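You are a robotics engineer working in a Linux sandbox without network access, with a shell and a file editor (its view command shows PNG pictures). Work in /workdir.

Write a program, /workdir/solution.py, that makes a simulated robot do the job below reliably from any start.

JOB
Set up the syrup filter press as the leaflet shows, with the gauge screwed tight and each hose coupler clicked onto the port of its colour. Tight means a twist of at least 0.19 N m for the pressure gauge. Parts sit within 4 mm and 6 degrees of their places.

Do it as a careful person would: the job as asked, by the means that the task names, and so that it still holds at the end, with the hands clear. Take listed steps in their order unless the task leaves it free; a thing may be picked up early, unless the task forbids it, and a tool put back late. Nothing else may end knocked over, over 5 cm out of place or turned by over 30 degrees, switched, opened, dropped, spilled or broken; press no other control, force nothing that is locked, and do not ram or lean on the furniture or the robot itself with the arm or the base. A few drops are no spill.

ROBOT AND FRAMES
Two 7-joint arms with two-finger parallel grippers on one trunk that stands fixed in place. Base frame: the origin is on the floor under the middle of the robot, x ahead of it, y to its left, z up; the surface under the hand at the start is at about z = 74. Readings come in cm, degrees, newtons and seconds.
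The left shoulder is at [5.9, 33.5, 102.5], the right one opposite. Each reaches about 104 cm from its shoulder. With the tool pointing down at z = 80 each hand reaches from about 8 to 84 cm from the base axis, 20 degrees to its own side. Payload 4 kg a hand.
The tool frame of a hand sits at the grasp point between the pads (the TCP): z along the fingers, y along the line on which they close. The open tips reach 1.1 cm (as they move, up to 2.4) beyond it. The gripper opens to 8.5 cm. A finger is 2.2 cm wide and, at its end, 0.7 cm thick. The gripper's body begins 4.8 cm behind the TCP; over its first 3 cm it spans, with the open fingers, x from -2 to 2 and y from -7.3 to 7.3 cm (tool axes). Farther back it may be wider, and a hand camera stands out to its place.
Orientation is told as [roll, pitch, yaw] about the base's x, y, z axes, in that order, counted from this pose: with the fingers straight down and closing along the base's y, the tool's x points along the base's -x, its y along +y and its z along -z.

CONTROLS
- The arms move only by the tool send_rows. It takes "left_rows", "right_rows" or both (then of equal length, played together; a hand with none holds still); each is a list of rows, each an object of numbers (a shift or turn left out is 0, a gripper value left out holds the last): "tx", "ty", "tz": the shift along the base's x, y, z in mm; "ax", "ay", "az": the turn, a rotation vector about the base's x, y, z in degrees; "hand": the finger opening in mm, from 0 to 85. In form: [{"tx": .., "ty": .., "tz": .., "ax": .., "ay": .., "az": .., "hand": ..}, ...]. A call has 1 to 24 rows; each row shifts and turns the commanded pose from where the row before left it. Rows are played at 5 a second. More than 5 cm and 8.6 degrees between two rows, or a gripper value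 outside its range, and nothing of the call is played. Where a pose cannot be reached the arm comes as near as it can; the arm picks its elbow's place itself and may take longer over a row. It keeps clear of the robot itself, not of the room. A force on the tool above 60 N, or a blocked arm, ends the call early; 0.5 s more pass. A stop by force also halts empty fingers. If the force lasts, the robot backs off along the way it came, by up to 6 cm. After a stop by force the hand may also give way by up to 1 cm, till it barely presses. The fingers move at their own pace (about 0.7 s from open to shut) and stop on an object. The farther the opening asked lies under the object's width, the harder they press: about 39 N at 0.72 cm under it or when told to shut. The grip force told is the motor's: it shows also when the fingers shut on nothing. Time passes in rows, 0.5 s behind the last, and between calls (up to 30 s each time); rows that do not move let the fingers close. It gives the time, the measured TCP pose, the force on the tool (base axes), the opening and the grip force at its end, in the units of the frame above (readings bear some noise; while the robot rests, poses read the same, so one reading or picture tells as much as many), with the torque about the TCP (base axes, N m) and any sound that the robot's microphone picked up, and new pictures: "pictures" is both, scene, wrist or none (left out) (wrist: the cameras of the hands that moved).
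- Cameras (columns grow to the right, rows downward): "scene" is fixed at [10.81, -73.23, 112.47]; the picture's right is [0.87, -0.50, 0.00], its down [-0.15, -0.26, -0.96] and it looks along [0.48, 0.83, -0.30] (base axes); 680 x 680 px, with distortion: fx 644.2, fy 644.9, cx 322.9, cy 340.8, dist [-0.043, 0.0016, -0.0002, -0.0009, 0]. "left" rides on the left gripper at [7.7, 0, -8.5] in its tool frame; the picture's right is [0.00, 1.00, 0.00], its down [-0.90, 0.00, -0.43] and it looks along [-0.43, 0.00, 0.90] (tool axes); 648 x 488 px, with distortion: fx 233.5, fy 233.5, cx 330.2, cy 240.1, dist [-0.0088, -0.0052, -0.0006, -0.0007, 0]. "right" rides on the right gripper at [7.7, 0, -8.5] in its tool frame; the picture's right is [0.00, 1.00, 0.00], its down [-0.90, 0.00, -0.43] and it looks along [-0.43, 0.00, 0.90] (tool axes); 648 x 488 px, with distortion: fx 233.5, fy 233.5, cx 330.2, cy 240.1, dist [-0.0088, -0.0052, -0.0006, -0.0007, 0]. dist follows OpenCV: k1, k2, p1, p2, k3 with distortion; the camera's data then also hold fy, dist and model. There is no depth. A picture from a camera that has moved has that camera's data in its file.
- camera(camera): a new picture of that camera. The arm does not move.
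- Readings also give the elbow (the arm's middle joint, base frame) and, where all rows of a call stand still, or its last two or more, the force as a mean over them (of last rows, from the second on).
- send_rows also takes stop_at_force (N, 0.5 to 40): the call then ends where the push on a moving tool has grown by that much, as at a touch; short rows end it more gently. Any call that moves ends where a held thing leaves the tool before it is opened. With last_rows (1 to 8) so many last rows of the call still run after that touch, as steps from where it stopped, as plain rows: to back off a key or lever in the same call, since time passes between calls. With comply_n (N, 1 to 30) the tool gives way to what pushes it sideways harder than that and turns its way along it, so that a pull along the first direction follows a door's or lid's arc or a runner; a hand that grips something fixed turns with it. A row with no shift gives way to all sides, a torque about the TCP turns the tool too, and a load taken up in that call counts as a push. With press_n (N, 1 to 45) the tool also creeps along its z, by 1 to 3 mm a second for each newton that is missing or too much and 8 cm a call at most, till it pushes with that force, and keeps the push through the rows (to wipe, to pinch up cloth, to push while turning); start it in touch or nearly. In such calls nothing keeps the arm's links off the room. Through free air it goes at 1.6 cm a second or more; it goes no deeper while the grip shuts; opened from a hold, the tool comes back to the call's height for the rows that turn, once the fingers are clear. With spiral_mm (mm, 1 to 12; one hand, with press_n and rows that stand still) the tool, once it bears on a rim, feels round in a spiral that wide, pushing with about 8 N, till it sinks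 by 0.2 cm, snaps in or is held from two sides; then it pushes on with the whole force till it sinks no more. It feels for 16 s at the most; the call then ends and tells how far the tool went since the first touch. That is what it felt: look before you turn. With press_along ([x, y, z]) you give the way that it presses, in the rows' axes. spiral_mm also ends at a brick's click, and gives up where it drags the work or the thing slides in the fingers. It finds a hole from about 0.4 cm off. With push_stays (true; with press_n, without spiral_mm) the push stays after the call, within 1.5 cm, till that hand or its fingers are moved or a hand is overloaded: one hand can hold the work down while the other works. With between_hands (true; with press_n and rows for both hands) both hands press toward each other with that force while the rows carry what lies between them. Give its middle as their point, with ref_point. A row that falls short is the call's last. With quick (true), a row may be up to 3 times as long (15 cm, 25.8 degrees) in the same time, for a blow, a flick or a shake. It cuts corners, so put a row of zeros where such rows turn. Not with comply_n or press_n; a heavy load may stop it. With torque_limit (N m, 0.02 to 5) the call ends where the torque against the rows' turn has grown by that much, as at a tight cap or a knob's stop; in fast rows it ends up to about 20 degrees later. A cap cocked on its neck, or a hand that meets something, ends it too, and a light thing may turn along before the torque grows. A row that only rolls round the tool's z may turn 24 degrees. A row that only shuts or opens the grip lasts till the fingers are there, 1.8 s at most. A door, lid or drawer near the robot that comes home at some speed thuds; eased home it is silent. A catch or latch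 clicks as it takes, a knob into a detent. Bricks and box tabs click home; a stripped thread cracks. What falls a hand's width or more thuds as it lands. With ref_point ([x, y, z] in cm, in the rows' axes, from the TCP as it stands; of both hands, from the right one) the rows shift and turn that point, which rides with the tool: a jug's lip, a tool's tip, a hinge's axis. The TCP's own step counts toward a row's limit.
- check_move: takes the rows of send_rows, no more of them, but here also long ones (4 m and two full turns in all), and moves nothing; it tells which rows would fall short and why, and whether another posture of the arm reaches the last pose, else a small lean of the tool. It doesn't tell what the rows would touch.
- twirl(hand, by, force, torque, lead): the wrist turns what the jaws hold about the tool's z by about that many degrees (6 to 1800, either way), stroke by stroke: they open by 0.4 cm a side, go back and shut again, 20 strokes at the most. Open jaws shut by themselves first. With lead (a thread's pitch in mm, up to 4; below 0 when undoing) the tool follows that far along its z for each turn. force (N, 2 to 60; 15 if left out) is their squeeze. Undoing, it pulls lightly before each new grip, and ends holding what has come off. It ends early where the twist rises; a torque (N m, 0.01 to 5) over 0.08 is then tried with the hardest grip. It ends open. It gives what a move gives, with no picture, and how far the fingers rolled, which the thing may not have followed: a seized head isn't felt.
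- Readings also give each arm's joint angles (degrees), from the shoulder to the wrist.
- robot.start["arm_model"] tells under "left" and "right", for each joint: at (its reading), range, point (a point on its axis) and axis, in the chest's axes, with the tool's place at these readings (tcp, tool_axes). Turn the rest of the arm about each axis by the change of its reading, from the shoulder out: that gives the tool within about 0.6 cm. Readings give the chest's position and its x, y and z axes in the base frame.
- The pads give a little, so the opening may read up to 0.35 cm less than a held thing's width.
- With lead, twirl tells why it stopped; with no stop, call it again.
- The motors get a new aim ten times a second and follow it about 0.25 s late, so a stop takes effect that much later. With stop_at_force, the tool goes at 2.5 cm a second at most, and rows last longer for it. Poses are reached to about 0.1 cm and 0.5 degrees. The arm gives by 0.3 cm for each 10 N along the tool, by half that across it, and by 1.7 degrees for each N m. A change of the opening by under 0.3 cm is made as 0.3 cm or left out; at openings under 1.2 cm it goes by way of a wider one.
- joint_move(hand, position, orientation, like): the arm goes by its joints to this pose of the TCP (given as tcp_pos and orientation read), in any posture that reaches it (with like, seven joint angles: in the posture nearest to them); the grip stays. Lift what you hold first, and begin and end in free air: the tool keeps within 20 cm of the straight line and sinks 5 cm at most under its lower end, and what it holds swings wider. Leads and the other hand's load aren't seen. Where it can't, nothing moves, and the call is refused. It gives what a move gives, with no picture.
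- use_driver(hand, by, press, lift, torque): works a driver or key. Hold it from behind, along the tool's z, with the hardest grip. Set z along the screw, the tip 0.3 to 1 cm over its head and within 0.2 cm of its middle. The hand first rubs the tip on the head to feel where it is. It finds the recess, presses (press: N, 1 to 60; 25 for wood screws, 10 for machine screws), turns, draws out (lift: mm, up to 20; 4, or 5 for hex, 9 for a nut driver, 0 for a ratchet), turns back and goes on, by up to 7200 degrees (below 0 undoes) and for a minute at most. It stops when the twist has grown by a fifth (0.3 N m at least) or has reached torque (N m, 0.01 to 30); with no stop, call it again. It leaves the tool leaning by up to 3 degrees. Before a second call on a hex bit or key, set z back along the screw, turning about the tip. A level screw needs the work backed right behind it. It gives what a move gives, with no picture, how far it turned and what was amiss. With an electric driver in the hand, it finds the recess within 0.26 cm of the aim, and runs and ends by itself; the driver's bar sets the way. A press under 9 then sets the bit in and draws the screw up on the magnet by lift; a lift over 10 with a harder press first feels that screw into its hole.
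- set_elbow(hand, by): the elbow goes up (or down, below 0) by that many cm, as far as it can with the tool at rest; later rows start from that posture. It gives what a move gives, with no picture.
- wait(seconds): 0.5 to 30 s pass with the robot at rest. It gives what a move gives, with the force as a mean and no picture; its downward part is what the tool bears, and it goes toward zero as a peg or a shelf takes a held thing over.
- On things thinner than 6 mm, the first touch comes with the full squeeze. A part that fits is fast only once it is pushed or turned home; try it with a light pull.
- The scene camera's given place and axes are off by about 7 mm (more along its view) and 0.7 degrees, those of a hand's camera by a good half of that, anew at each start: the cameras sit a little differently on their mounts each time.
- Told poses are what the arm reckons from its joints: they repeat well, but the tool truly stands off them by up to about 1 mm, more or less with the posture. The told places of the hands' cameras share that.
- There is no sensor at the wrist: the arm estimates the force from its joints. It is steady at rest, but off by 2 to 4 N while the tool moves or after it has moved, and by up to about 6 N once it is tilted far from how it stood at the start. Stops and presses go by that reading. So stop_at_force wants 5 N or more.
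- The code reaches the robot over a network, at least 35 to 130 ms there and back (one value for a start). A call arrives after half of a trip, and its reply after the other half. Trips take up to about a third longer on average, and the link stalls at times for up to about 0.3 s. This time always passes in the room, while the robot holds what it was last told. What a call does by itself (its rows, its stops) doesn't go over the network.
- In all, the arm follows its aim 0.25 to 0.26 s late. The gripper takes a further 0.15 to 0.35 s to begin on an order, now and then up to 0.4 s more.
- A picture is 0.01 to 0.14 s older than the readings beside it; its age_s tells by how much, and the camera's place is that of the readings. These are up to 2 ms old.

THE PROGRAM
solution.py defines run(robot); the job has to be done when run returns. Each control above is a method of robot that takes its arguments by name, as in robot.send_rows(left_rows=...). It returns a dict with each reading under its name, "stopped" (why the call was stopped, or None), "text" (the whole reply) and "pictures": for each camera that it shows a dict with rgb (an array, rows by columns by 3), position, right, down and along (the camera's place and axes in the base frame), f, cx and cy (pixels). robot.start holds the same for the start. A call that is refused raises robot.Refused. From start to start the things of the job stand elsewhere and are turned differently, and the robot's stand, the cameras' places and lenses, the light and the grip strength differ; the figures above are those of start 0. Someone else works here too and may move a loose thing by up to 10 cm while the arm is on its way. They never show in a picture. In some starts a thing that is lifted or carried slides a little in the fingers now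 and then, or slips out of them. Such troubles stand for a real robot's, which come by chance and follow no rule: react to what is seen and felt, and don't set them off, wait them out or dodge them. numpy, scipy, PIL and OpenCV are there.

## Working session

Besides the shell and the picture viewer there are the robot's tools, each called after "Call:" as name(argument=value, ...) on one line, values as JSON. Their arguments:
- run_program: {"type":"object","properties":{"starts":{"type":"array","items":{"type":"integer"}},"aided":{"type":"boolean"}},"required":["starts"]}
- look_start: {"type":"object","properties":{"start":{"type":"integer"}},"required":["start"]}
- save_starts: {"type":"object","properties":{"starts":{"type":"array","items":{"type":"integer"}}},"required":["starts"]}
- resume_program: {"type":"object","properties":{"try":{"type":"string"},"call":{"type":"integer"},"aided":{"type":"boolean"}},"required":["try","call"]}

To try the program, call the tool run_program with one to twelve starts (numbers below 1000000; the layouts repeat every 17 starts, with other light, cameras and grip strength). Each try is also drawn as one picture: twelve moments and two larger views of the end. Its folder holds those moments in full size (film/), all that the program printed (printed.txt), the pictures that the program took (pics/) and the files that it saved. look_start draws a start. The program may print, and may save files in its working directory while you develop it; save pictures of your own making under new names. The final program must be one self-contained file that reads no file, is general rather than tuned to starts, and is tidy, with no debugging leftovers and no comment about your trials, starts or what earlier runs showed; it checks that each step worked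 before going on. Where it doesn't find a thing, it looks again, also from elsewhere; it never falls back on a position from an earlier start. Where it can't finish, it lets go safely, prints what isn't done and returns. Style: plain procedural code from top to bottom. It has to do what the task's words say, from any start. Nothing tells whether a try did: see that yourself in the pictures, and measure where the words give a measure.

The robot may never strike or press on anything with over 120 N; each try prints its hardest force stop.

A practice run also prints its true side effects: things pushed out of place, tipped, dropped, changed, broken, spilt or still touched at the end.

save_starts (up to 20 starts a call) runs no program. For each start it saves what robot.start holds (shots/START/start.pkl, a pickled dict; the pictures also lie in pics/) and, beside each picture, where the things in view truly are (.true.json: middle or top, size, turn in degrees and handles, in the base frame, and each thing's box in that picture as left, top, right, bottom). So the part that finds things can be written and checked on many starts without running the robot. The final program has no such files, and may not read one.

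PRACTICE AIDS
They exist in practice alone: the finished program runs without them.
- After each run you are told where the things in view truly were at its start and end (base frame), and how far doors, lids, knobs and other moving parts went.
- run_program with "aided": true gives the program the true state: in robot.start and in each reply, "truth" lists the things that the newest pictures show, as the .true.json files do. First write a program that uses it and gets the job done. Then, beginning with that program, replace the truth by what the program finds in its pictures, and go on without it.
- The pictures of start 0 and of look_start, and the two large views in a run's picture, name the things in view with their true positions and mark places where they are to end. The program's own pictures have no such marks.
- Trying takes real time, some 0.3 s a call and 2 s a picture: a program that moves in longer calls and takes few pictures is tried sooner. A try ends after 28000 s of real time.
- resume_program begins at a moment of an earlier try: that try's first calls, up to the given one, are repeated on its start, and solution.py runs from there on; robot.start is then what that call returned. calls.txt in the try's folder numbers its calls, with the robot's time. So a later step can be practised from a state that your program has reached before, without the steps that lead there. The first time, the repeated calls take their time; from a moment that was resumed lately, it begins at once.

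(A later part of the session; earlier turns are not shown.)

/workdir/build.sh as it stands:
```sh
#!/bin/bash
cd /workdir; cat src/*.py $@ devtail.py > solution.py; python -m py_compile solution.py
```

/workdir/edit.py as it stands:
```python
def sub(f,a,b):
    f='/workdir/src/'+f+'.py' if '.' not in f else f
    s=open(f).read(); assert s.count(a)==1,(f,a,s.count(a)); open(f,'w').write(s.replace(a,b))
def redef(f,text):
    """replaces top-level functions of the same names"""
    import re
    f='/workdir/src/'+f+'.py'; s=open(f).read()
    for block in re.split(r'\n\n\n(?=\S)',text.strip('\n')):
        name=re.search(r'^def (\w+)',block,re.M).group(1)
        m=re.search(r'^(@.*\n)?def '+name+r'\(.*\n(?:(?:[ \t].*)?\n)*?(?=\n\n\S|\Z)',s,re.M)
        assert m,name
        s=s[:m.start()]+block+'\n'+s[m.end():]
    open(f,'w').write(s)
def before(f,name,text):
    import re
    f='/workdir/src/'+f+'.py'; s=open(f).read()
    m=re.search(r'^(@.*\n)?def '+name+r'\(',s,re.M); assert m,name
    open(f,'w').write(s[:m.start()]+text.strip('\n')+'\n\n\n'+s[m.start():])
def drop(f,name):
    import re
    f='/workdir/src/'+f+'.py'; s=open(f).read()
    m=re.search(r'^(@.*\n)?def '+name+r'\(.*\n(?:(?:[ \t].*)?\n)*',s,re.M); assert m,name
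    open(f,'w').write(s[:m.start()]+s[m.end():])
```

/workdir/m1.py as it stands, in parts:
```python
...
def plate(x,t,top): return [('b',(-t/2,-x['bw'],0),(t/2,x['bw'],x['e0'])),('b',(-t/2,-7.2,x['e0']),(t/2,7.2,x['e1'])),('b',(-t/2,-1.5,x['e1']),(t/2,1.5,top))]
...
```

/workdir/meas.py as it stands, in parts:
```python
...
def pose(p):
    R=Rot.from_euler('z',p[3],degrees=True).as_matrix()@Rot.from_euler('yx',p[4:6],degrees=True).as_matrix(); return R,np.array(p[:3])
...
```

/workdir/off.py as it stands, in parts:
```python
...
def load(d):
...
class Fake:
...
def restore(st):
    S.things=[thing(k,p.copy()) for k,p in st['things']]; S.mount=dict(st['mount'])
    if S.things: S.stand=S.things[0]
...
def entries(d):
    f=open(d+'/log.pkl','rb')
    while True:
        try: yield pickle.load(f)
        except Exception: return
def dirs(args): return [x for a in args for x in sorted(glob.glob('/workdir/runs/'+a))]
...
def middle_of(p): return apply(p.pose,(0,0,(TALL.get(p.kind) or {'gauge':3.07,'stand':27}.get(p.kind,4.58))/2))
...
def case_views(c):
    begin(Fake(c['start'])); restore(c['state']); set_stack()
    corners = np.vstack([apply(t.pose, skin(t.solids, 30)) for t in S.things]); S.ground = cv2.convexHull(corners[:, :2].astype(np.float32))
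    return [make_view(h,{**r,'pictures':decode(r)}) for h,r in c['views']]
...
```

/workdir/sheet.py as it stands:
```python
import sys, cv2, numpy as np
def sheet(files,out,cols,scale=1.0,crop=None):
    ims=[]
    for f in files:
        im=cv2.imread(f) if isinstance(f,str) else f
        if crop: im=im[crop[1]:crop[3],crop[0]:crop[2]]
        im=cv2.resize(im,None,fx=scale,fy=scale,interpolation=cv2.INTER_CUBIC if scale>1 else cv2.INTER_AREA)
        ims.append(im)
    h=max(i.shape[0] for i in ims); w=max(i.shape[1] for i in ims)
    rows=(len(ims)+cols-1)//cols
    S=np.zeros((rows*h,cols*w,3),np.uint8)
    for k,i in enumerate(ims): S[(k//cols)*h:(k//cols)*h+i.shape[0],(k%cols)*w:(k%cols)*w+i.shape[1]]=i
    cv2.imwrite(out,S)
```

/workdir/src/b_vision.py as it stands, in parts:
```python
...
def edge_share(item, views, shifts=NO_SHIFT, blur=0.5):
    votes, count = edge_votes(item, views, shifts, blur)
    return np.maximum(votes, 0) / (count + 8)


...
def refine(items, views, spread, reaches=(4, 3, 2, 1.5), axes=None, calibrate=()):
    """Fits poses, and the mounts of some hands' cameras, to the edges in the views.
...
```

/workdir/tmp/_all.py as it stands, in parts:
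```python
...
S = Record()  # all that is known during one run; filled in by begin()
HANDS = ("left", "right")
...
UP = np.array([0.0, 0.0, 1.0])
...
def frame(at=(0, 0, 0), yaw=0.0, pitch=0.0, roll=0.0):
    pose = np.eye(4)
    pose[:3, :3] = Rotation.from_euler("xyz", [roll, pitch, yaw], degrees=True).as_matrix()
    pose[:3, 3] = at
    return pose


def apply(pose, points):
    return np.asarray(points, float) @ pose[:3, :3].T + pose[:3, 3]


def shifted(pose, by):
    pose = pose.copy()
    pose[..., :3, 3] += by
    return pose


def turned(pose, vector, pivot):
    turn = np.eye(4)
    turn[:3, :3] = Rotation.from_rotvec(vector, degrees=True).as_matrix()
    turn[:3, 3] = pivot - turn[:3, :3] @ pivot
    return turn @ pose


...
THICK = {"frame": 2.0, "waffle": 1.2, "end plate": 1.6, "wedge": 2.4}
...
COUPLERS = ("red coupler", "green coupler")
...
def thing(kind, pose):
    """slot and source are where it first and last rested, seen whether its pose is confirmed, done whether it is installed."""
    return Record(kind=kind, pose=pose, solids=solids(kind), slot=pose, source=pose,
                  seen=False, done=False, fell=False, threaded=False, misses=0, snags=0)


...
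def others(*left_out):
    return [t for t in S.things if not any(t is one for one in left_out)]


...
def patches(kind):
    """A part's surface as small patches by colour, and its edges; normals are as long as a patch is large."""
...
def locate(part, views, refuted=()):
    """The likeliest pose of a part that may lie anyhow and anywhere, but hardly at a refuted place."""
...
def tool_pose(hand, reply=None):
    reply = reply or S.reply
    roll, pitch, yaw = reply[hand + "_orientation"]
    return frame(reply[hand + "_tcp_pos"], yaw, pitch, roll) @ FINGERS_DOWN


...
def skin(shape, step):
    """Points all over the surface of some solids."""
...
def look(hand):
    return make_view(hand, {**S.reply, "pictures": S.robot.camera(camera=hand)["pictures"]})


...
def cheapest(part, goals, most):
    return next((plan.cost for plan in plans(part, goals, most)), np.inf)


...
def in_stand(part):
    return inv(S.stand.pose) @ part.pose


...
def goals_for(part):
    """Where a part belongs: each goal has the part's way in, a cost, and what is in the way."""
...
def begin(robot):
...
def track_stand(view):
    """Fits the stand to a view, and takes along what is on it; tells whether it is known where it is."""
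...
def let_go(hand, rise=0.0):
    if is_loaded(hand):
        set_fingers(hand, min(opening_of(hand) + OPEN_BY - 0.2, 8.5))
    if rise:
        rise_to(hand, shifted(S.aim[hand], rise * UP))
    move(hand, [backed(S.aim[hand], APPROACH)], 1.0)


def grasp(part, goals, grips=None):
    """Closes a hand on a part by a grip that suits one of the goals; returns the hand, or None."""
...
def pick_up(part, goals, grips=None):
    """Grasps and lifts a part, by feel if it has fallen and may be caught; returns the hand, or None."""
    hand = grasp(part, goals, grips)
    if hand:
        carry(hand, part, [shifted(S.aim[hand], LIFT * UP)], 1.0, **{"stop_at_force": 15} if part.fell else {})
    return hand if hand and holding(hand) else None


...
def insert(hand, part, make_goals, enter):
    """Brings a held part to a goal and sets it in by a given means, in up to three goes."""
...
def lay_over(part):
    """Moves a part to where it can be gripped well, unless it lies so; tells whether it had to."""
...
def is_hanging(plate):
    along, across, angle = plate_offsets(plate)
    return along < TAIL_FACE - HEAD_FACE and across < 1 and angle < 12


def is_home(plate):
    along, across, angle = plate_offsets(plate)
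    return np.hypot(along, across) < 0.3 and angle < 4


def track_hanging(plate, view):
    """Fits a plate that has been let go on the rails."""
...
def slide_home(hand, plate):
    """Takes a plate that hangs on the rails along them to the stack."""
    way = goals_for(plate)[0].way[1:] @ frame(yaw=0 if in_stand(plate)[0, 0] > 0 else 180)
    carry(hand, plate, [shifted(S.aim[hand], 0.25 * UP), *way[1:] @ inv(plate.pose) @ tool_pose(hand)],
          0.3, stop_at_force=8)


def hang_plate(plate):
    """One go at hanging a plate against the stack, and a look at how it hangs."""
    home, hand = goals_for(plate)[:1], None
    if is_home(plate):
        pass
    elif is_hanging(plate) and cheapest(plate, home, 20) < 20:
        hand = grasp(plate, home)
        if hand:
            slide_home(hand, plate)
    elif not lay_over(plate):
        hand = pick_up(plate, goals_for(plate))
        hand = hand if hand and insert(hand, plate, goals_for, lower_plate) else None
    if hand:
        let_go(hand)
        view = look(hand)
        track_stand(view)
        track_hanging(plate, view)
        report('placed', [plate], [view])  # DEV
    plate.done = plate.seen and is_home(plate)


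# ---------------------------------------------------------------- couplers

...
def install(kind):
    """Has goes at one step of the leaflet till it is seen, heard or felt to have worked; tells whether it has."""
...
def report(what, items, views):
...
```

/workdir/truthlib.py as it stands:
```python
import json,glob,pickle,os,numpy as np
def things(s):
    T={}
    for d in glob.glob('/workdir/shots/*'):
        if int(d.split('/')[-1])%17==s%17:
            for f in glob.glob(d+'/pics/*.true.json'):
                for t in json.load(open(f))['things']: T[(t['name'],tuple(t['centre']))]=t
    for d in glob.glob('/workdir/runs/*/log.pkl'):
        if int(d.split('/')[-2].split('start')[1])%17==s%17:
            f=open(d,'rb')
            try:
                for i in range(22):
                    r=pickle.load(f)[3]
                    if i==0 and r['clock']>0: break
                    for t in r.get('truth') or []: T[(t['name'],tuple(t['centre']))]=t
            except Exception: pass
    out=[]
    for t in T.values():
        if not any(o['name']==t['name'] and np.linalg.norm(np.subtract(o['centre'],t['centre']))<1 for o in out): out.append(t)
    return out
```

```bash
cd /workdir && ./py - <<'E'
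from edit import *
before('b_wsearch','locate','''def lay_flat(plate, views):
    """Takes a plate that lies about flat on the table to do so exactly, unless that fits clearly worse."""
    middle, across = apply(plate.pose, patches(plate.kind).middle), plate.pose[:3, 0] * np.sign(plate.pose[2, 0])
    lift = middle[2] - S.table - THICK[plate.kind] / 2
    if across[2] > 0.98 and lift < 0.8:
        flat = thing(plate.kind, shifted(turned(plate.pose, np.degrees(np.cross(across, UP)), middle), -lift * UP))
        refine([flat], views, (0.4, 0.4, 0, 0, 0, 4), (3, 2, 1.5), frame(middle))
        print('flat?', round(lift, 2), round(np.degrees(np.arccos(across[2])), 1), edge_share(flat, views), edge_share(plate, views))  # DEV
        if edge_share(flat, views)[0] > 0.85 * edge_share(plate, views)[0]:
            plate.pose = flat.pose
''')
E
sed -n 262,330p src/b_vision.py; ./py - <<'E'
from off import *
from multiprocessing import Pool
C=pickle.load(open('tmp/drops2.pkl','rb'))
def one(i):
    c=C[i]; V=case_views(c)[1:5]; S.ground=c['ground']
    p=thing(c['kind'],c['pose']); p.source=c['source']; f=locate(p,V); T=c['true']
    print(i,c['kind'],T['centre'][2],T['tilt'],(middle_of(f)-T['centre']).round(2),end=' '); lay_flat(f,V); print('   ->',(middle_of(f)-T['centre']).round(2),flush=True)
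for i in [i for i,c in enumerate(C) if c['kind'] in THICK and c['true'] and 74<c['true']['centre'][2]<76.2 and len(c['views'])>4]: one(i)
E
```

```text
def refine(items, views, spread, reaches=(4, 3, 2, 1.5), axes=None, calibrate=()):
    """Fits poses, and the mounts of some hands' cameras, to the edges in the views.

    spread tells how far the three shifts and three turns may be off, in the given
    frame or else along the base's axes about the thing's origin.
    """
    firmness = 1 / np.r_[np.tile(np.maximum(spread, 1e-4), len(items)), [0.5] * 6 * len(calibrate)] ** 2
    moved = np.zeros(len(firmness))
    for reach in reaches:
        blocks, errors, weights = [], [], []
        bases = [frame(item.pose[:3, 3]) if axes is None else axes for item in items]
        for view in views:
            world = gather(others(*items) + items + [view.gripper])
            targets = [(item, world, [(n, bases[n], 1)]) for n, item in enumerate(items)]
            camera = []
            if view.hand in calibrate:
                targets += [(rim, gather([rim]), []) for rim in pad_rims(view) if reach < 10]
                camera = [(len(items) + calibrate.index(view.hand), camera_pose(view), -1)]
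            for item, blockers, columns in targets:
                points, at, normals = seen_edges(view, item, blockers, sample_step(item))
                if len(points) == 0:
                    continue
                matrix = projection(view)
                depth = points @ matrix[2, :3] + matrix[2, 3]
                slope = (normals @ matrix[:2, :3] - np.outer((normals * at).sum(1), matrix[2, :3])) / depth[:, None]
                block = np.zeros((len(points), len(firmness)))
                for column, base, sign in columns + camera:
                    twist = np.radians(np.cross(points - base[:3, 3], slope))
                    block[:, 6 * column:6 * column + 6] = sign * np.c_[slope @ base[:3, :3], twist @ base[:3, :3]]
                error, weight = find_edges(view, at, normals, reach)
                blocks.append(block)
                errors.append(error)
                weights.append(weight / 3)
        if not blocks:
            return
        block, error, weight = np.vstack(blocks), np.concatenate(errors), np.concatenate(weights)
        change = np.zeros(len(firmness))
        for _ in range(6):
            trust = weight / (1 + ((error - block @ change) / (0.3 * reach)) ** 2)
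            change = np.linalg.solve(block.T @ (block * trust[:, None]) + np.diag(firmness),
                                     block.T @ (trust * error) - firmness * moved)
        moved += change
        change = change.reshape(-1, 2, 3)
        for item, base, (shift, turn) in zip(items, bases, change):
            item.pose = shifted(turned(item.pose, base[:3, :3] @ turn, base[:3, 3]), base[:3, :3] @ shift)
        for hand, (shift, turn) in zip(calibrate, change[len(items):]):
            S.mount[hand] = S.mount[hand] @ turned(frame(shift), turn, shift)


def colour_spots(views, colour, height, size, count):
    """Places at a height over the table where the views show a patch of a colour."""
    (x, y), (deep, wide) = (S.stand.pose[:2, 3], (32, 68)) if S.stand else ((58, 0), (42, 110))
    xs, ys = x + span(deep, 0.5), y + span(wide, 0.5)
    grid = np.stack(np.meshgrid(xs, ys, [S.table + height], indexing="ij"), -1).reshape(-1, 3)
    total, looks = np.zeros(len(grid)), np.full(len(grid), 0.5)
    for view in views:
        seen = in_sight(view, grid, gather([view.gripper]))
        match = look_up(colour_map(view, colour, 1), projection(view), grid, np.zeros((1, 3)))[0] * seen
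        taken = np.flatnonzero(match > 0.1)
        seen[taken] = in_sight(view, grid[taken], gather(S.things + [view.gripper]))
        total += match * seen
        looks += seen
    plan = (total / looks).reshape(len(xs), len(ys))
    plan = cv2.GaussianBlur(plan, (0, 0), 0.7 * size) - 0.7 * cv2.GaussianBlur(plan, (0, 0), 2 * size)
    peaks = np.flatnonzero((plan == cv2.dilate(plan, np.ones((7, 7), np.uint8))) & (plan > 0.02))
    return grid[peaks[np.argsort(-plan.ravel()[peaks])[:count]]]

3 waffle 74.6 90 [ 0.18 -0.06  0.1 ] flat? 0.11 1.7 [0.71] [0.72]
   -> [ 0.13 -0.04  0.  ]
10 end plate 74.8 90 [ 0.07 -0.05  0.08] flat? 0.18 0.2 [0.62] [0.64]
   -> [ 0.11  0.   -0.1 ]
48 frame 75.0 90 [ 0.07  0.02 -0.05] flat? 0.02 1.4 [0.68] [0.68]
   -> [ 0.07  0.02 -0.06]
51 end plate 75.5 83 [0.04 0.11 0.  ] flat? 0.74 5.3 [0.54] [0.63]
   -> [0.04 0.11 0.  ]
61 frame 75.0 90 [-0.16 -0.07 -0.  ] flat? 0.06 0.6 [0.73] [0.73]
   -> [-0.16 -0.06 -0.06]
62 frame 75.0 90 [-0.11  0.02  0.05] flat? 0.11 0.5 [0.74] [0.74]
   -> [-0.09  0.03 -0.06]
65 frame 75.0 90 [ 0.01 -0.01 -0.07] flat? 0.0 1.0 [0.73] [0.73]
   -> [ 0.01 -0.02 -0.06]
81 frame 75.8 98 [-0.09 -0.02  0.02]    -> [-0.09 -0.02  0.02]
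103 waffle 75.5 83 [ 0.09 -0.13  0.12]    -> [ 0.09 -0.13  0.12]
110 waffle 75.0 86 [-0.   -0.02  0.09] flat? 0.45 3.1 [0.56] [0.73]
   -> [-0.   -0.02  0.09]
116 waffle 74.6 90 [0.26 0.04 0.33] flat? 0.28 3.7 [0.6] [0.73]
   -> [0.26 0.04 0.33]
```

```bash
cd /workdir && ./py - <<'E'
from edit import *
drop('b_wsearch','lay_flat')
redef('f_steps','''def hang_plate(plate):
    """One go at hanging a plate against the stack, and a look at how it hangs."""
    plate.done = is_home(plate)
    if plate.done:
        return
    home = goals_for(plate)[:1]
    if is_hanging(plate) and cheapest(plate, home, 20) < 20:
        hand = grasp(plate, home)
        if not hand:
            return
        slide_home(hand, plate)
    else:
        hand = None if lay_over(plate) else pick_up(plate, goals_for(plate))
        if not (hand and insert(hand, plate, goals_for, lower_plate)):
            return
    let_go(hand)
    view = look(hand)
    track_stand(view)
    track_hanging(plate, view)
    report('placed', [plate], [view])  # DEV
    plate.done = plate.seen and is_home(plate)
''')
E
./build.sh; cat tmp/inject.py
```

```text
import sys as _sys
_call = call
DROPS = Record(random=None)
def call(name, **k):
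    """opens the fingers on the way, to practise finding a fallen part"""
    f = _sys._getframe(3); hand = 'left' if 'left_rows' in k else 'right'
    if DROPS.random is None: DROPS.random = np.random.default_rng(int(np.asarray(S.robot.start['pictures']['left']['rgb']).sum()))
    load = f.f_locals.get('load') if f.f_code.co_name == 'travel' else None
    if name == 'send_rows' and load is not None and len(k[hand + '_rows']) > 5 and not getattr(load, 'dropped', 0) and DROPS.random.random() < (0.1 if load.kind in THICK else 0.45 if load.kind == 'gauge' else 0.15):
        rows = [dict(r) for r in k[hand + '_rows']]; at = int(DROPS.random.integers(2, len(rows) - 2)); load.dropped = 1
        rows[at]['hand'] = 10 * opening_of(hand) + 8
        _call(name, **{hand + '_rows': rows[:at + 3]})
        _call(name, **{hand + '_rows': [{'hand': 0.0}, {}]})
        print('DROPPED', load.kind, at, len(rows), S.reply[hand + '_tcp_pos'])
        S.reply = {**S.reply, 'stopped': 'the held thing left the tool'}; S.events.add(SLIPPED)
        return S.reply
    return _call(name, **k)
```

Call:
run_program(starts=[96,102,109,110,111,112,113,114,115,116], aided=true)

```text
start 96: the program ran to its end; ended at 828 s after 376 calls; force stops 0; side effects: none; picture: runs/029_start96/film.png
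truly, at the start (base frame, cm): filter press stand middle [40.7, 5.5, 87.5], turned -97.0 degrees; filter frame middle [45.4, 39.5, 80.6], turned -100.0 degrees; waffle plate middle [41.2, -22.2, 81.3], turned -91.0 degrees; filter frame middle [44.5, 34.6, 80.6], turned -100.0 degrees; waffle plate middle [41.2, -27.2, 81.3], turned -91.0 degrees; filter frame middle [43.6, 29.6, 80.6], turned -100.0 degrees; waffle plate middle [41.1, -32.2, 81.3], turned -91.0 degrees; filter frame middle [42.8, 24.7, 80.6], turned -100.0 degrees; end plate middle [46.2, 44.4, 81.3], turned -100.0 degrees; closing wedge middle [41.0, -37.2, 82.0], turned -91.0 degrees; pressure gauge middle [25.9, 11.0, 75.5], turned 57.0 degrees; hose coupler middle [48.5, -15.4, 75.1], turned 111.0 degrees; hose coupler middle [26.2, -22.3, 75.1], turned 39.0 degrees; press leaflet middle [61.6, 2.6, 95.3], turned -91.0 degrees; slotted holder middle [41.1, -29.7, 76.5], turned -91.0 degrees; slotted holder middle [44.5, 34.6, 76.5], turned -100.0 degrees
truly, at the end (base frame, cm): filter press stand middle [40.7, 5.5, 87.5], turned -97.0 degrees; filter frame middle [40.1, 0.6, 81.8], turned -97.0 degrees; waffle plate middle [41.1, 8.5, 82.5], turned -97.0 degrees; filter frame middle [40.5, 3.8, 81.8], turned -97.0 degrees; waffle plate middle [40.6, 5.4, 82.5], turned -97.0 degrees; filter frame middle [41.0, 6.9, 81.8], turned -97.0 degrees; waffle plate middle [40.3, 2.2, 82.5], turned -97.0 degrees; filter frame middle [41.3, 10.1, 81.8], turned 83.0 degrees; end plate middle [39.9, -1.2, 82.5], turned -97.0 degrees; closing wedge middle [39.6, -3.2, 83.2], turned -97.0 degrees; pressure gauge middle [42.0, 15.7, 101.8], turned 167.0 degrees; hose coupler middle [36.8, 16.4, 87.7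], turned 128.0 degrees; hose coupler middle [47.1, 15.1, 87.7], turned -67.0 degrees; slotted holder middle [41.1, -29.7, 76.5], turned -91.0 degrees; slotted holder middle [44.5, 34.6, 76.5], turned -100.0 degrees

start 102: the program ran to its end; ended at 772 s after 358 calls; force stops 0; side effects: none; picture: runs/029_start102/film.png
truly, at the start (base frame, cm): filter press stand middle [54.9, 4.0, 87.5], turned -85.0 degrees; filter frame middle [48.2, 39.8, 80.6], turned -62.0 degrees; waffle plate middle [56.5, -16.6, 81.3], turned -82.0 degrees; filter frame middle [50.6, 35.4, 80.6], turned -62.0 degrees; waffle plate middle [57.2, -21.6, 81.3], turned -82.0 degrees; filter frame middle [52.9, 30.9, 80.6], turned -62.0 degrees; waffle plate middle [57.9, -26.5, 81.3], turned -82.0 degrees; filter frame middle [55.3, 26.5, 80.6], turned -62.0 degrees; end plate middle [45.8, 44.2, 81.3], turned -62.0 degrees; closing wedge middle [58.7, -31.5, 82.0], turned -82.0 degrees; pressure gauge middle [40.0, 14.1, 75.5], turned -29.0 degrees; hose coupler middle [39.5, 0.8, 75.1], turned 104.0 degrees; hose coupler middle [45.7, -26.5, 75.1], turned -92.0 degrees; slotted holder middle [57.6, -24.0, 76.5], turned -82.0 degrees; press leaflet middle [74.6, 5.9, 95.3], turned -87.0 degrees; slotted holder middle [50.6, 35.4, 76.5], turned -62.0 degrees
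truly, at the end (base frame, cm): filter press stand middle [54.9, 4.0, 87.5], turned -85.0 degrees; filter frame middle [55.3, -1.0, 81.8], turned -85.0 degrees; waffle plate middle [54.7, 7.0, 82.5], turned -85.0 degrees; filter frame middle [55.1, 2.2, 81.8], turned -85.0 degrees; waffle plate middle [54.9, 3.8, 82.5], turned -85.0 degrees; filter frame middle [54.9, 5.4, 81.8], turned -85.0 degrees; waffle plate middle [55.3, 0.7, 82.5], turned -85.0 degrees; filter frame middle [54.5, 8.6, 81.8], turned -85.0 degrees; end plate middle [55.5, -2.7, 82.5], turned -85.0 degrees; closing wedge middle [55.7, -4.7, 83.2], turned -85.0 degrees; pressure gauge middle [54.0, 14.2, 101.8], turned 16.0 degrees; hose coupler middle [48.8, 13.7, 87.7], turned 65.0 degrees; hose coupler middle [59.2, 14.7, 87.7], turned -84.0 degrees; slotted holder middle [50.6, 35.4, 76.5], turned -62.0 degrees

start 109: the program ran to its end; ended at 971 s after 470 calls; force stops 0; side effects: none; picture: runs/029_start109/film.png
truly, at the start (base frame, cm): filter press stand middle [69.5, 6.5, 87.5], turned -90.0 degrees; filter frame middle [66.4, 40.5, 80.6], turned -86.0 degrees; waffle plate middle [64.8, -20.7, 81.3], turned -94.0 degrees; filter frame middle [66.8, 35.5, 80.6], turned -86.0 degrees; waffle plate middle [64.5, -25.7, 81.3], turned -94.0 degrees; filter frame middle [67.1, 30.5, 80.6], turned -86.0 degrees; waffle plate middle [64.1, -30.7, 81.3], turned -94.0 degrees; filter frame middle [67.5, 25.5, 80.6], turned -86.0 degrees; end plate middle [66.0, 45.5, 81.3], turned -86.0 degrees; closing wedge middle [63.8, -35.7, 82.0], turned -94.0 degrees; pressure gauge middle [54.8, 9.9, 75.5], turned -178.0 degrees; hose coupler middle [56.2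, -2.0, 75.1], turned -48.0 degrees; hose coupler middle [57.6, -10.6, 75.1], turned 24.0 degrees; slotted holder middle [66.8, 35.5, 76.5], turned -86.0 degrees; slotted holder middle [64.3, -28.2, 76.5], turned -94.0 degrees
truly, at the end (base frame, cm): filter press stand middle [69.5, 6.5, 87.5], turned -90.0 degrees; filter frame middle [69.4, 1.6, 81.8], turned -90.0 degrees; waffle plate middle [69.6, 9.6, 82.5], turned -90.0 degrees; filter frame middle [69.6, 4.8, 81.8], turned -90.0 degrees; waffle plate middle [69.5, 6.4, 82.5], turned -90.0 degrees; filter frame middle [69.6, 8.0, 81.8], turned -90.0 degrees; waffle plate middle [69.6, 3.2, 82.5], turned -90.0 degrees; filter frame middle [69.4, 11.2, 81.8], turned -90.0 degrees; end plate middle [69.5, -0.3, 82.5], turned -90.0 degrees; closing wedge middle [69.6, -2.3, 83.2], turned -90.0 degrees; pressure gauge middle [69.4, 16.8, 101.8], turned -44.0 degrees; hose coupler middle [64.2, 16.8, 87.7], turned 165.0 degrees; hose coupler middle [74.6, 16.8, 87.7], turned 101.0 degrees

start 110: the program ran to its end; ended at 747 s after 341 calls; force stops 0; side effects: none; picture: runs/029_start110/film.png
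truly, at the start (base frame, cm): filter press stand middle [44.0, 12.9, 87.5], turned 90.0 degrees; filter frame middle [47.0, 47.0, 80.6], turned -91.0 degrees; waffle plate middle [45.6, -15.6, 81.3], turned -69.0 degrees; filter frame middle [46.9, 42.0, 80.6], turned -91.0 degrees; waffle plate middle [47.4, -20.2, 81.3], turned -69.0 degrees; filter frame middle [46.8, 37.0, 80.6], turned -91.0 degrees; waffle plate middle [49.2, -24.9, 81.3], turned -69.0 degrees; filter frame middle [46.7, 32.0, 80.6], turned -91.0 degrees; end plate middle [47.1, 52.0, 81.3], turned -91.0 degrees; closing wedge middle [50.9, -29.6, 82.0], turned -69.0 degrees; pressure gauge middle [32.5, 41.5, 75.5], turned 99.0 degrees; hose coupler middle [32.0, -13.6, 75.1], turned 18.0 degrees; hose coupler middle [30.2, 1.2, 75.1], turned 55.0 degrees; press leaflet middle [66.3, 11.5, 95.3], turned -90.0 degrees; slotted holder middle [48.3, -22.6, 76.5], turned -69.0 degrees; slotted holder middle [46.9, 42.0, 76.5], turned -91.0 degrees
truly, at the end (base frame, cm): filter press stand middle [44.0, 12.9, 87.5], turned 90.0 degrees; filter frame middle [44.1, 17.9, 81.8], turned -90.0 degrees; waffle plate middle [44.0, 9.9, 82.5], turned -90.0 degrees; filter frame middle [44.0, 14.7, 81.8], turned -90.0 degrees; waffle plate middle [44.0, 13.1, 82.5], turned -90.0 degrees; filter frame middle [44.0, 11.5, 81.8], turned -90.0 degrees; waffle plate middle [44.0, 16.3, 82.5], turned -90.0 degrees; filter frame middle [44.0, 8.3, 81.8], turned -90.0 degrees; end plate middle [44.0, 19.7, 82.5], turned -90.0 degrees; closing wedge middle [44.1, 21.7, 83.2], turned -90.0 degrees; pressure gauge middle [43.9, 2.7, 101.8], turned 128.0 degrees; hose coupler middle [49.1, 2.6, 87.7],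 turned -60.0 degrees; hose coupler middle [38.7, 2.7, 87.7], turned -136.0 degrees; slotted holder middle [48.3, -22.6, 76.5], turned -69.0 degrees

start 111: the program ran to its end; ended at 706 s after 337 calls; force stops 0; side effects: none; picture: runs/029_start111/film.png
truly, at the start (base frame, cm): filter press stand middle [40.1, 9.2, 87.5], turned 107.0 degrees; filter frame middle [48.1, 50.5, 80.6], turned -118.0 degrees; waffle plate middle [45.6, -11.9, 81.3], turned -73.0 degrees; filter frame middle [45.7, 46.1, 80.6], turned -118.0 degrees; waffle plate middle [47.1, -16.7, 81.3], turned -73.0 degrees; filter frame middle [43.4, 41.7, 80.6], turned -118.0 degrees; waffle plate middle [48.5, -21.4, 81.3], turned -73.0 degrees; filter frame middle [41.1, 37.3, 80.6], turned -118.0 degrees; end plate middle [50.4, 55.0, 81.3], turned -118.0 degrees; closing wedge middle [49.9, -26.2, 82.0], turned -73.0 degrees; pressure gauge middle [29.9, 49.1, 75.5], turned -25.0 degrees; hose coupler middle [28.8, -20.1, 75.1], turned -46.0 degrees; hose coupler middle [33.5, -31.6, 75.1], turned -11.0 degrees; press leaflet middle [65.2, 8.8, 95.3], turned -91.0 degrees; slotted holder middle [47.8, -19.1, 76.5], turned -73.0 degrees; slotted holder middle [45.7, 46.1, 76.5], turned -118.0 degrees
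truly, at the end (base frame, cm): filter press stand middle [40.2, 9.2, 87.5], turned 107.0 degrees; filter frame middle [38.7, 13.9, 81.8], turned 107.0 degrees; waffle plate middle [41.1, 6.2, 82.5], turned 107.0 degrees; filter frame middle [39.7, 10.8, 81.8], turned 107.0 degrees; waffle plate middle [40.1, 9.3, 82.5], turned -73.0 degrees; filter frame middle [40.6, 7.7, 81.8], turned -73.0 degrees; waffle plate middle [39.1, 12.3, 82.5], turned -73.0 degrees; filter frame middle [41.6, 4.7, 81.8], turned -73.0 degrees; end plate middle [38.2, 15.6, 82.5], turned 107.0 degrees; closing wedge middle [37.6, 17.5, 83.2], turned -73.0 degrees; pressure gauge middle [43.2, -0.6, 101.8], turned -80.0 degrees; hose coupler middle [48.2, 0.9, 87.7], turned -58.0 degrees; hose coupler middle [38.2, -2.2, 87.7], turned 137.0 degrees; slotted holder middle [45.7, 46.1, 76.5], turned -118.0 degrees; slotted holder middle [47.8, -19.1, 76.5], turned -73.0 degrees

start 112: the program ran to its end; ended at 754 s after 362 calls; force stops 0; side effects: none; picture: runs/029_start112/film.png
truly, at the start (base frame, cm): filter press stand middle [41.8, 2.6, 87.5], turned 76.0 degrees; filter frame middle [47.0, 36.9, 80.6], turned -119.0 degrees; waffle plate middle [46.1, -20.5, 81.3], turned -83.0 degrees; filter frame middle [44.6, 32.5, 80.6], turned -119.0 degrees; waffle plate middle [46.7, -25.5, 81.3], turned -83.0 degrees; filter frame middle [42.2, 28.1, 80.6], turned -119.0 degrees; waffle plate middle [47.3, -30.5, 81.3], turned -83.0 degrees; filter frame middle [39.8, 23.7, 80.6], turned -119.0 degrees; end plate middle [49.4, 41.2, 81.3], turned -119.0 degrees; closing wedge middle [48.0, -35.4, 82.0], turned -83.0 degrees; pressure gauge middle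 [57.1, 51.2, 75.5], turned -26.0 degrees; hose coupler middle [32.1, -42.0, 75.1], turned 175.0 degrees; hose coupler middle [26.2, -21.7, 75.1], turned 146.0 degrees; press leaflet middle [67.2, 3.6, 95.3], turned -94.0 degrees; slotted holder middle [47.0, -28.0, 76.5], turned -83.0 degrees; slotted holder middle [44.6, 32.5, 76.5], turned -119.0 degrees
truly, at the end (base frame, cm): filter press stand middle [41.8, 2.6, 87.5], turned 76.0 degrees; filter frame middle [43.0, 7.4, 81.8], turned -104.0 degrees; waffle plate middle [41.1, -0.4, 82.5], turned -104.0 degrees; filter frame middle [42.2, 4.3, 81.8], turned -104.0 degrees; waffle plate middle [41.8, 2.7, 82.5], turned -104.0 degrees; filter frame middle [41.5, 1.2, 81.8], turned -104.0 degrees; waffle plate middle [42.7, 5.8, 82.5], turned -104.0 degrees; filter frame middle [40.7, -1.9, 81.8], turned -104.0 degrees; end plate middle [43.4, 9.2, 82.5], turned -104.0 degrees; closing wedge middle [44.0, 11.2, 83.2], turned -104.0 degrees; pressure gauge middle [39.4, -7.4, 101.8], turned -50.0 degrees; hose coupler middle [44.4, -8.6, 87.7], turned -49.0 degrees; hose coupler middle [34.3, -6.1, 87.7], turned -103.0 degrees; slotted holder middle [44.6, 32.5, 76.5], turned -119.0 degrees; slotted holder middle [47.0, -28.0, 76.5], turned -83.0 degrees

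start 113: the program ran to its end; ended at 906 s after 400 calls; force stops 0; side effects: none; picture: runs/029_start113/film.png
truly, at the start (base frame, cm): filter press stand middle [40.7, 5.5, 87.5], turned -97.0 degrees; filter frame middle [45.4, 39.5, 80.6], turned -100.0 degrees; waffle plate middle [41.2, -22.2, 81.3], turned -91.0 degrees; filter frame middle [44.5, 34.6, 80.6], turned -100.0 degrees; waffle plate middle [41.2, -27.2, 81.3], turned -91.0 degrees; filter frame middle [43.6, 29.6, 80.6], turned -100.0 degrees; waffle plate middle [41.1, -32.2, 81.3], turned -91.0 degrees; filter frame middle [42.8, 24.7, 80.6], turned -100.0 degrees; end plate middle [46.2, 44.4, 81.3], turned -100.0 degrees; closing wedge middle [41.0, -37.2, 82.0], turned -91.0 degrees; pressure gauge middle [25.9, 11.0, 75.5], turned 57.0 degrees; hose coupler middle [48.5, -15.4, 75.1], turned 111.0 degrees; hose coupler middle [26.2, -22.3, 75.1], turned 39.0 degrees; press leaflet middle [61.6, 2.6, 95.3], turned -91.0 degrees; slotted holder middle [41.1, -29.7, 76.5], turned -91.0 degrees; slotted holder middle [44.5, 34.6, 76.5], turned -100.0 degrees
truly, at the end (base frame, cm): filter press stand middle [40.7, 5.5, 87.5], turned -97.0 degrees; filter frame middle [40.0, 0.6, 81.8], turned -97.0 degrees; waffle plate middle [41.1, 8.5, 82.5], turned -97.0 degrees; filter frame middle [40.5, 3.8, 81.8], turned -97.0 degrees; waffle plate middle [40.7, 5.4, 82.5], turned -97.0 degrees; filter frame middle [40.9, 7.0, 81.8], turned -97.0 degrees; waffle plate middle [40.3, 2.2, 82.5], turned -97.0 degrees; filter frame middle [41.3, 10.1, 81.8], turned 83.0 degrees; end plate middle [39.9, -1.2, 82.5], turned -97.0 degrees; closing wedge middle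 [39.5, -3.2, 83.2], turned -97.0 degrees; pressure gauge middle [42.0, 15.7, 101.8], turned 82.0 degrees; hose coupler middle [36.8, 16.4, 87.7], turned 128.0 degrees; slotted holder middle [41.1, -29.7, 76.5], turned -91.0 degrees; slotted holder middle [44.5, 34.6, 76.5], turned -100.0 degrees

start 114: the program ran to its end; ended at 1053 s after 522 calls; force stops 0; side effects: none; picture: runs/029_start114/film.png
truly, at the start (base frame, cm): filter press stand middle [67.9, 0.5, 87.5], turned -87.0 degrees; filter frame middle [69.2, 40.2, 80.6], turned -67.0 degrees; waffle plate middle [66.3, -23.5, 81.3], turned -66.0 degrees; filter frame middle [71.2, 35.6, 80.6], turned -67.0 degrees; waffle plate middle [68.3, -28.1, 81.3], turned -66.0 degrees; filter frame middle [73.2, 31.0, 80.6], turned -67.0 degrees; waffle plate middle [70.3, -32.7, 81.3], turned -66.0 degrees; filter frame middle [75.1, 26.4, 80.6], turned -67.0 degrees; end plate middle [67.3, 44.8, 81.3], turned -67.0 degrees; closing wedge middle [72.3, -37.3, 82.0], turned -66.0 degrees; pressure gauge middle [55.9, 19.4, 75.5], turned 122.0 degrees; hose coupler middle [80.8, -17.3, 75.1], turned 86.0 degrees; hose coupler middle [55.0, -2.5, 75.1], turned -44.0 degrees
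truly, at the end (base frame, cm): filter press stand middle [67.9, 0.5, 87.5], turned -87.0 degrees; filter frame middle [68.2, -4.4, 81.8], turned -87.0 degrees; waffle plate middle [67.8, 3.6, 82.5], turned -87.0 degrees; filter frame middle [68.0, -1.2, 81.8], turned -87.0 degrees; waffle plate middle [67.9, 0.4, 82.5], turned 93.0 degrees; filter frame middle [67.8, 2.0, 81.8], turned -87.0 degrees; waffle plate middle [68.1, -2.8, 82.5], turned 93.0 degrees; filter frame middle [67.7, 5.2, 81.8], turned -87.0 degrees; end plate middle [68.3, -6.4, 82.5], turned -87.0 degrees; closing wedge middle [68.4, -8.4, 83.2], turned 93.0 degrees; pressure gauge middle [67.4, 10.8, 101.8], turned 130.0 degrees; hose coupler middle [62.2, 10.5, 87.7], turned -126.0 degrees; hose coupler middle [72.6, 11.0, 87.7], turned 99.0 degrees

start 115: the program ran to its end; ended at 754 s after 349 calls; force stops 0; side effects: none; picture: runs/029_start115/film.png
truly, at the start (base frame, cm): filter press stand middle [48.4, 7.5, 87.5], turned 90.0 degrees; filter frame middle [54.7, 41.5, 80.6], turned -119.0 degrees; waffle plate middle [43.4, -13.1, 81.3], turned -90.0 degrees; filter frame middle [52.3, 37.2, 80.6], turned -119.0 degrees; waffle plate middle [43.4, -18.1, 81.3], turned -90.0 degrees; filter frame middle [49.9, 32.8, 80.6], turned -119.0 degrees; waffle plate middle [43.4, -23.1, 81.3], turned -90.0 degrees; filter frame middle [47.5, 28.4, 80.6], turned -119.0 degrees; end plate middle [57.1, 45.9, 81.3], turned -119.0 degrees; closing wedge middle [43.4, -28.1, 82.0], turned -90.0 degrees; pressure gauge middle [35.3, 14.9, 75.5], turned 74.0 degrees; hose coupler middle [50.3, -39.6, 75.1], turned 148.0 degrees; hose coupler middle [31.7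, -28.4, 75.1], turned -124.0 degrees; press leaflet middle [73.6, 6.5, 95.3], turned -92.0 degrees; slotted holder middle [43.4, -20.6, 76.5], turned -90.0 degrees; slotted holder middle [52.3, 37.2, 76.5], turned -119.0 degrees
truly, at the end (base frame, cm): filter press stand middle [48.4, 7.5, 87.5], turned 90.0 degrees; filter frame middle [48.5, 12.4, 81.8], turned -90.0 degrees; waffle plate middle [48.4, 4.4, 82.5], turned -90.0 degrees; filter frame middle [48.5, 9.2, 81.8], turned -90.0 degrees; waffle plate middle [48.4, 7.6, 82.5], turned -90.0 degrees; filter frame middle [48.4, 6.0, 81.8], turned -90.0 degrees; waffle plate middle [48.5, 10.8, 82.5], turned -90.0 degrees; filter frame middle [48.5, 2.8, 81.8], turned -90.0 degrees; end plate middle [48.6, 14.2, 82.5], turned -90.0 degrees; closing wedge middle [48.4, 16.2, 83.2], turned -90.0 degrees; pressure gauge middle [48.4, -2.8, 101.8], turned 144.0 degrees; hose coupler middle [53.6, -2.8, 87.7], turned 59.0 degrees; hose coupler middle [43.2, -2.8, 87.7], turned -147.0 degrees; slotted holder middle [43.4, -20.6, 76.5], turned -90.0 degrees; slotted holder middle [52.3, 37.2, 76.5], turned -119.0 degrees

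start 116: the program ran to its end; ended at 869 s after 396 calls; force stops 0; side effects: none; picture: runs/029_start116/film.png
truly, at the start (base frame, cm): filter press stand middle [51.0, 7.3, 87.5], turned -93.0 degrees; filter frame middle [43.1, 41.6, 80.6], turned -61.0 degrees; waffle plate middle [49.0, -19.1, 81.3], turned -93.0 degrees; filter frame middle [45.5, 37.3, 80.6], turned -61.0 degrees; waffle plate middle [48.8, -24.1, 81.3], turned -93.0 degrees; filter frame middle [47.9, 32.9, 80.6], turned -61.0 degrees; waffle plate middle [48.6, -29.1, 81.3], turned -93.0 degrees; filter frame middle [50.3, 28.5, 80.6], turned -61.0 degrees; end plate middle [40.7, 46.0, 81.3], turned -61.0 degrees; closing wedge middle [48.3, -34.1, 82.0], turned -93.0 degrees; pressure gauge middle [37.6, 11.6, 75.5], turned 47.0 degrees; hose coupler middle [50.9, -10.6, 75.1], turned -24.0 degrees; hose coupler middle [38.3, -1.8, 75.1], turned 74.0 degrees; slotted holder middle [48.7, -26.6, 76.5], turned -93.0 degrees; press leaflet middle [73.4, 1.7, 95.3], turned -89.0 degrees; slotted holder middle [45.5, 37.3, 76.5], turned -61.0 degrees
truly, at the end (base frame, cm): filter press stand middle [51.0, 7.3, 87.5], turned -93.0 degrees; filter frame middle [50.8, 2.4, 81.8], turned -93.0 degrees; waffle plate middle [51.2, 10.4, 82.5], turned -93.0 degrees; filter frame middle [51.0, 5.6, 81.8], turned -93.0 degrees; waffle plate middle [51.0, 7.2, 82.5], turned -93.0 degrees; filter frame middle [51.1, 8.8, 81.8], turned -93.0 degrees; waffle plate middle [50.9, 4.0, 82.5], turned -93.0 degrees; filter frame middle [51.4, 12.0, 81.8], turned 87.0 degrees; end plate middle [50.8, 0.6, 82.5], turned -93.0 degrees; closing wedge middle [50.7,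 -1.4, 83.2], turned -93.0 degrees; pressure gauge middle [51.5, 17.6, 101.8], turned 174.0 degrees; hose coupler middle [46.3, 17.8, 87.7], turned -133.0 degrees; hose coupler middle [56.7, 17.3, 87.7], turned -85.0 degrees; slotted holder middle [45.5, 37.3, 76.5], turned -61.0 degrees; slotted holder middle [48.7, -26.6, 76.5], turned -93.0 degrees
```

```bash
cd /workdir && for d in runs/029_*; do r=$(basename $d); echo "== $r"; ./pr $r 'AGAIN|MOVED|Not done|is set up|NOTE|left the tool|short|thud|cpu' 200 | sed 's/ F \[.*w / /' | tr '\n' ';' | sed 's/  */ /g'; echo; done; ./pr 029_start113 'snap|twist' 200 | sed 's/ F \[.*w / /'
```

```text
== 029_start102
AGAIN red coupler;The press is set up.;cpu 38 wall 902;
== 029_start109
 #57 131.2 send_ r [64.67, -21.81, 92.84] [0.1, 50.2, -93.4] 5: the held thing left the tool;AGAIN waffle;AGAIN frame;AGAIN frame;AGAIN frame;AGAIN green coupler;The press is set up.;cpu 62 wall 1077;
== 029_start110
NOTE swung? 61.518398015826925 0.4994631448409666 61.518398015826925 0.4994631448409666;The press is set up.;cpu 41 wall 854;
== 029_start111
 #333 698.7 send_ l [43.6, -2.61, 107.69] [-0.5, -21.4, 104.1] 6: joint 6 at i;The press is set up.;cpu 34 wall 880;
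== 029_start112
AGAIN red coupler;The press is set up.;cpu 40 wall 878;
== 029_start113
AGAIN red coupler;AGAIN green coupler;The press is set up.;cpu 110 wall 1099;
== 029_start114
AGAIN frame; #110 225.7 send_ r [67.82, -26.94, 92.79] [-0.7, 59.8, 113.1] 5: the held thing left the tool;AGAIN waffle;AGAIN frame;AGAIN frame;AGAIN red coupler;AGAIN green coupler;The press is set up.;cpu 134 wall 1205;
== 029_start115
The press is set up.;cpu 40 wall 874;
== 029_start116
AGAIN red coupler;AGAIN green coupler;The press is set up.;cpu 106 wall 1059;
== 029_start96
AGAIN red coupler;The press is set up.;cpu 108 wall 1011;
   #265 606.5 send_ l {'press_n': 28} [37.06, 17.99, 87.51] [0.5, -71.2, -98.3] 2.28 heard: snap
   #323 712.5 send_ l {'press_n': 36} [47.34, 16.61, 90.02] [2.2, -71.6, -100.2] 1.12 heard: snap
twist 0.0
twist 0.11
twist 0.08
twist 0.06
twist -0.03
twist 0.86
twist 0.88
```

View /workdir/runs/029_start113/film.png

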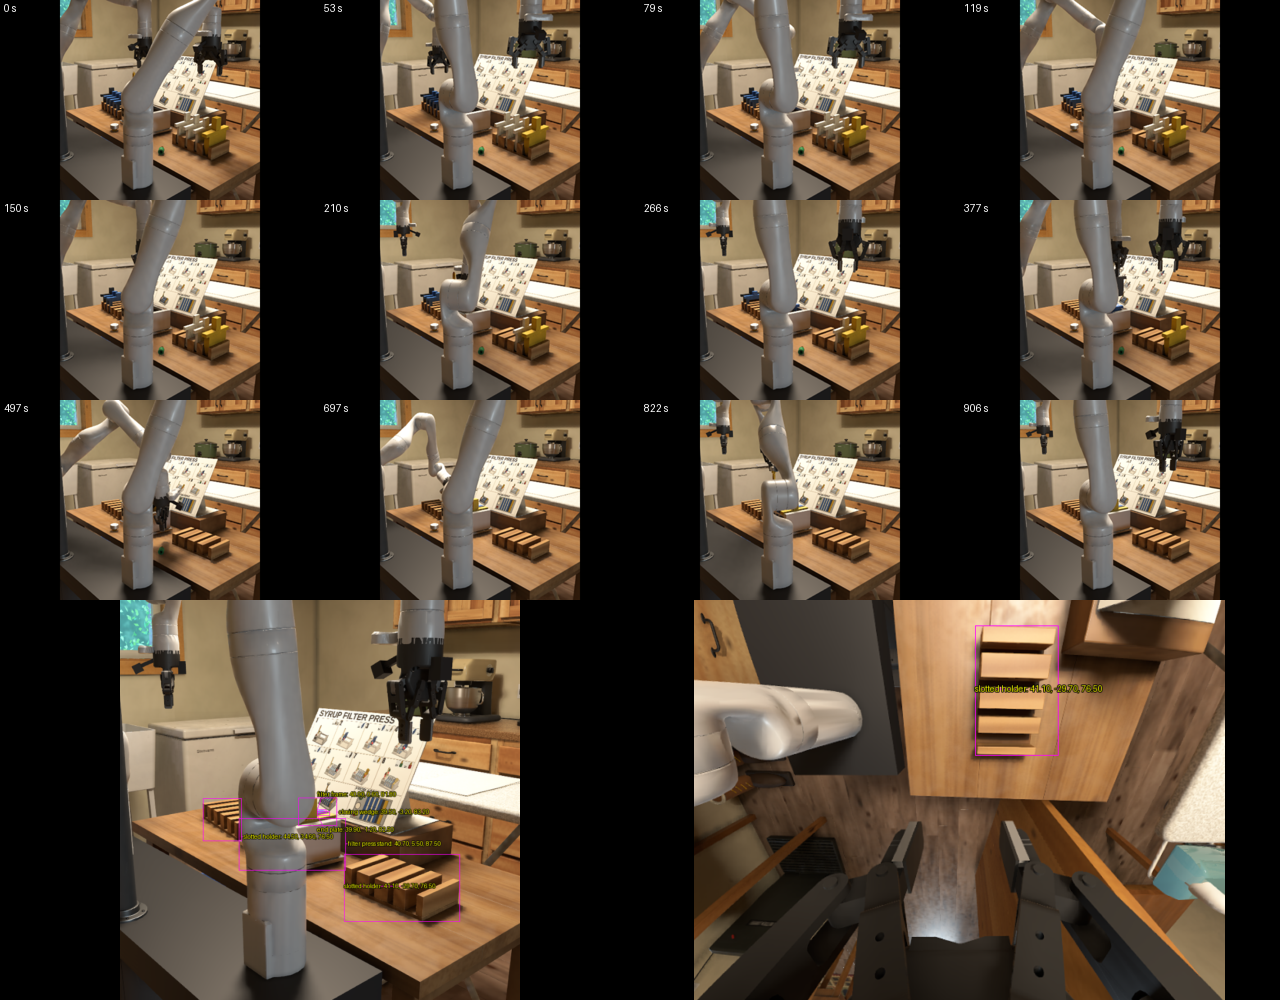

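```bash
cd /workdir && cat mkstate.py; ./py - <<'E'
from off import *
last=None
for n,name,k,r,st in entries(dirs(['029_start113'])[0]):
    c=[t['centre'] for t in r.get('truth',[]) if 'coupler' in t['name']]
    if len(c)==2 and r.get('pictures'): last=n,c
print(last)
E
```

```text
import sys; from off import *
L=load(sys.argv[1]); st=L[int(sys.argv[2])][4]
print(f'''
def resume(robot):
    begin(robot)
    S.things = [thing(k, np.array(p)) for k, p in {[(k,p.round(5).tolist()) for k,p in st['things']]}]
    S.mount = {{h: np.array(m) for h, m in {[(h,m.round(6).tolist()) for h,m in st['mount'].items()]}}}
    S.stand = S.things[0]
    inside = lambda t: (abs(in_stand(t)[:2, 3]) < (12, 7)).all()
    S.stack = sorted([t for t in S.things if t.kind in THICK and inside(t) and t.pose[2, 3] < 77], key=lambda t: in_stand(t)[0, 3])
    S.fitted = [t for t in S.things if t.kind in COUPLERS and inside(t) and t.pose[2, 3] < 86]
''')
(400, [[36.8, 16.4, 87.7], [47.1, 15.1, 87.7]])
```

```bash
cd /workdir && cat > mkstate.py <<'E'
"""mkstate.py RUN CALL KIND [lost] > tmp/state.py : goes on from a call at which a part of a kind has fallen"""
import sys; from off import *
d,n,kind=sys.argv[1],int(sys.argv[2]),sys.argv[3]
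L=load(d); begin(Fake(L[0][3])); restore([e[4] for e in L if len(e[4]['things'])>12][0]); was=S.things
ground=cv2.convexHull(np.vstack([apply(t.pose, skin(t.solids, 30)) for t in S.things])[:,:2].astype(np.float32))
shut=max(i for i in range(n-2) if L[i][1]=='send_rows' and any(L[i][2].get(x+'_rows',[{}])[0].get('hand')==0 for x in HANDS))
hand='left' if 'left_rows' in L[shut][2] else 'right'
restore(L[shut][4]); S.reply=L[shut][3]; part=min([t for t in S.things if t.kind==kind],key=lambda t:norm(middle_of(t)-tool_pose(hand)[:3,3]))
source=part.pose; pose=tool_pose(hand,L[n][3])@inv(tool_pose(hand))@source; S.things=others(part)
print(f'''

def run(robot):
    begin(robot)
    S.things = [thing(k, np.array(p)) for k, p in {[(t.kind,t.pose.round(5).tolist()) for t in S.things]}]
    S.mount = {{h: np.array(m) for h, m in {[(h,m.round(6).tolist()) for h,m in S.mount.items()]}}}
    S.stand, S.ground = S.things[0], np.array({ground.tolist()}, np.float32)
    inside = lambda t: (abs(in_stand(t)[:2, 3]) < (12, 7)).all()
    S.stack = sorted([t for t in S.things if t.kind in THICK and inside(t) and t.pose[2, 3] < 77], key=lambda t: in_stand(t)[0, 3])
    S.fitted = [t for t in S.things if t.kind in COUPLERS and inside(t) and t.pose[2, 3] < 86]
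    for t in S.things: t.seen = True
    part = thing({kind!r}, np.array({source.round(5).tolist()})); part.pose, part.fell = np.array({pose.round(5).tolist()}), True
    S.things.append(part)
    print("The part is in." if install({kind!r}) else "Not done")
''')
E
./py mkstate.py 028_start96 47 waffle > tmp/state.py && ./build.sh tmp/state.py; sed -n 45,49p runs/028_start96/calls.txt | cut -c1-120; sed -n 271,275p runs/028_start102/calls.txt | cut -c1-120
```

```text
45 102.9 s send_rows
46 103.2 s check_move
47 106.4 s send_rows
48 106.6 s check_move
49 108.2 s send_rows
271 556.6 s check_move
272 560.0 s send_rows
273 562.2 s send_rows
274 562.4 s check_move
275 564.2 s send_rows
```

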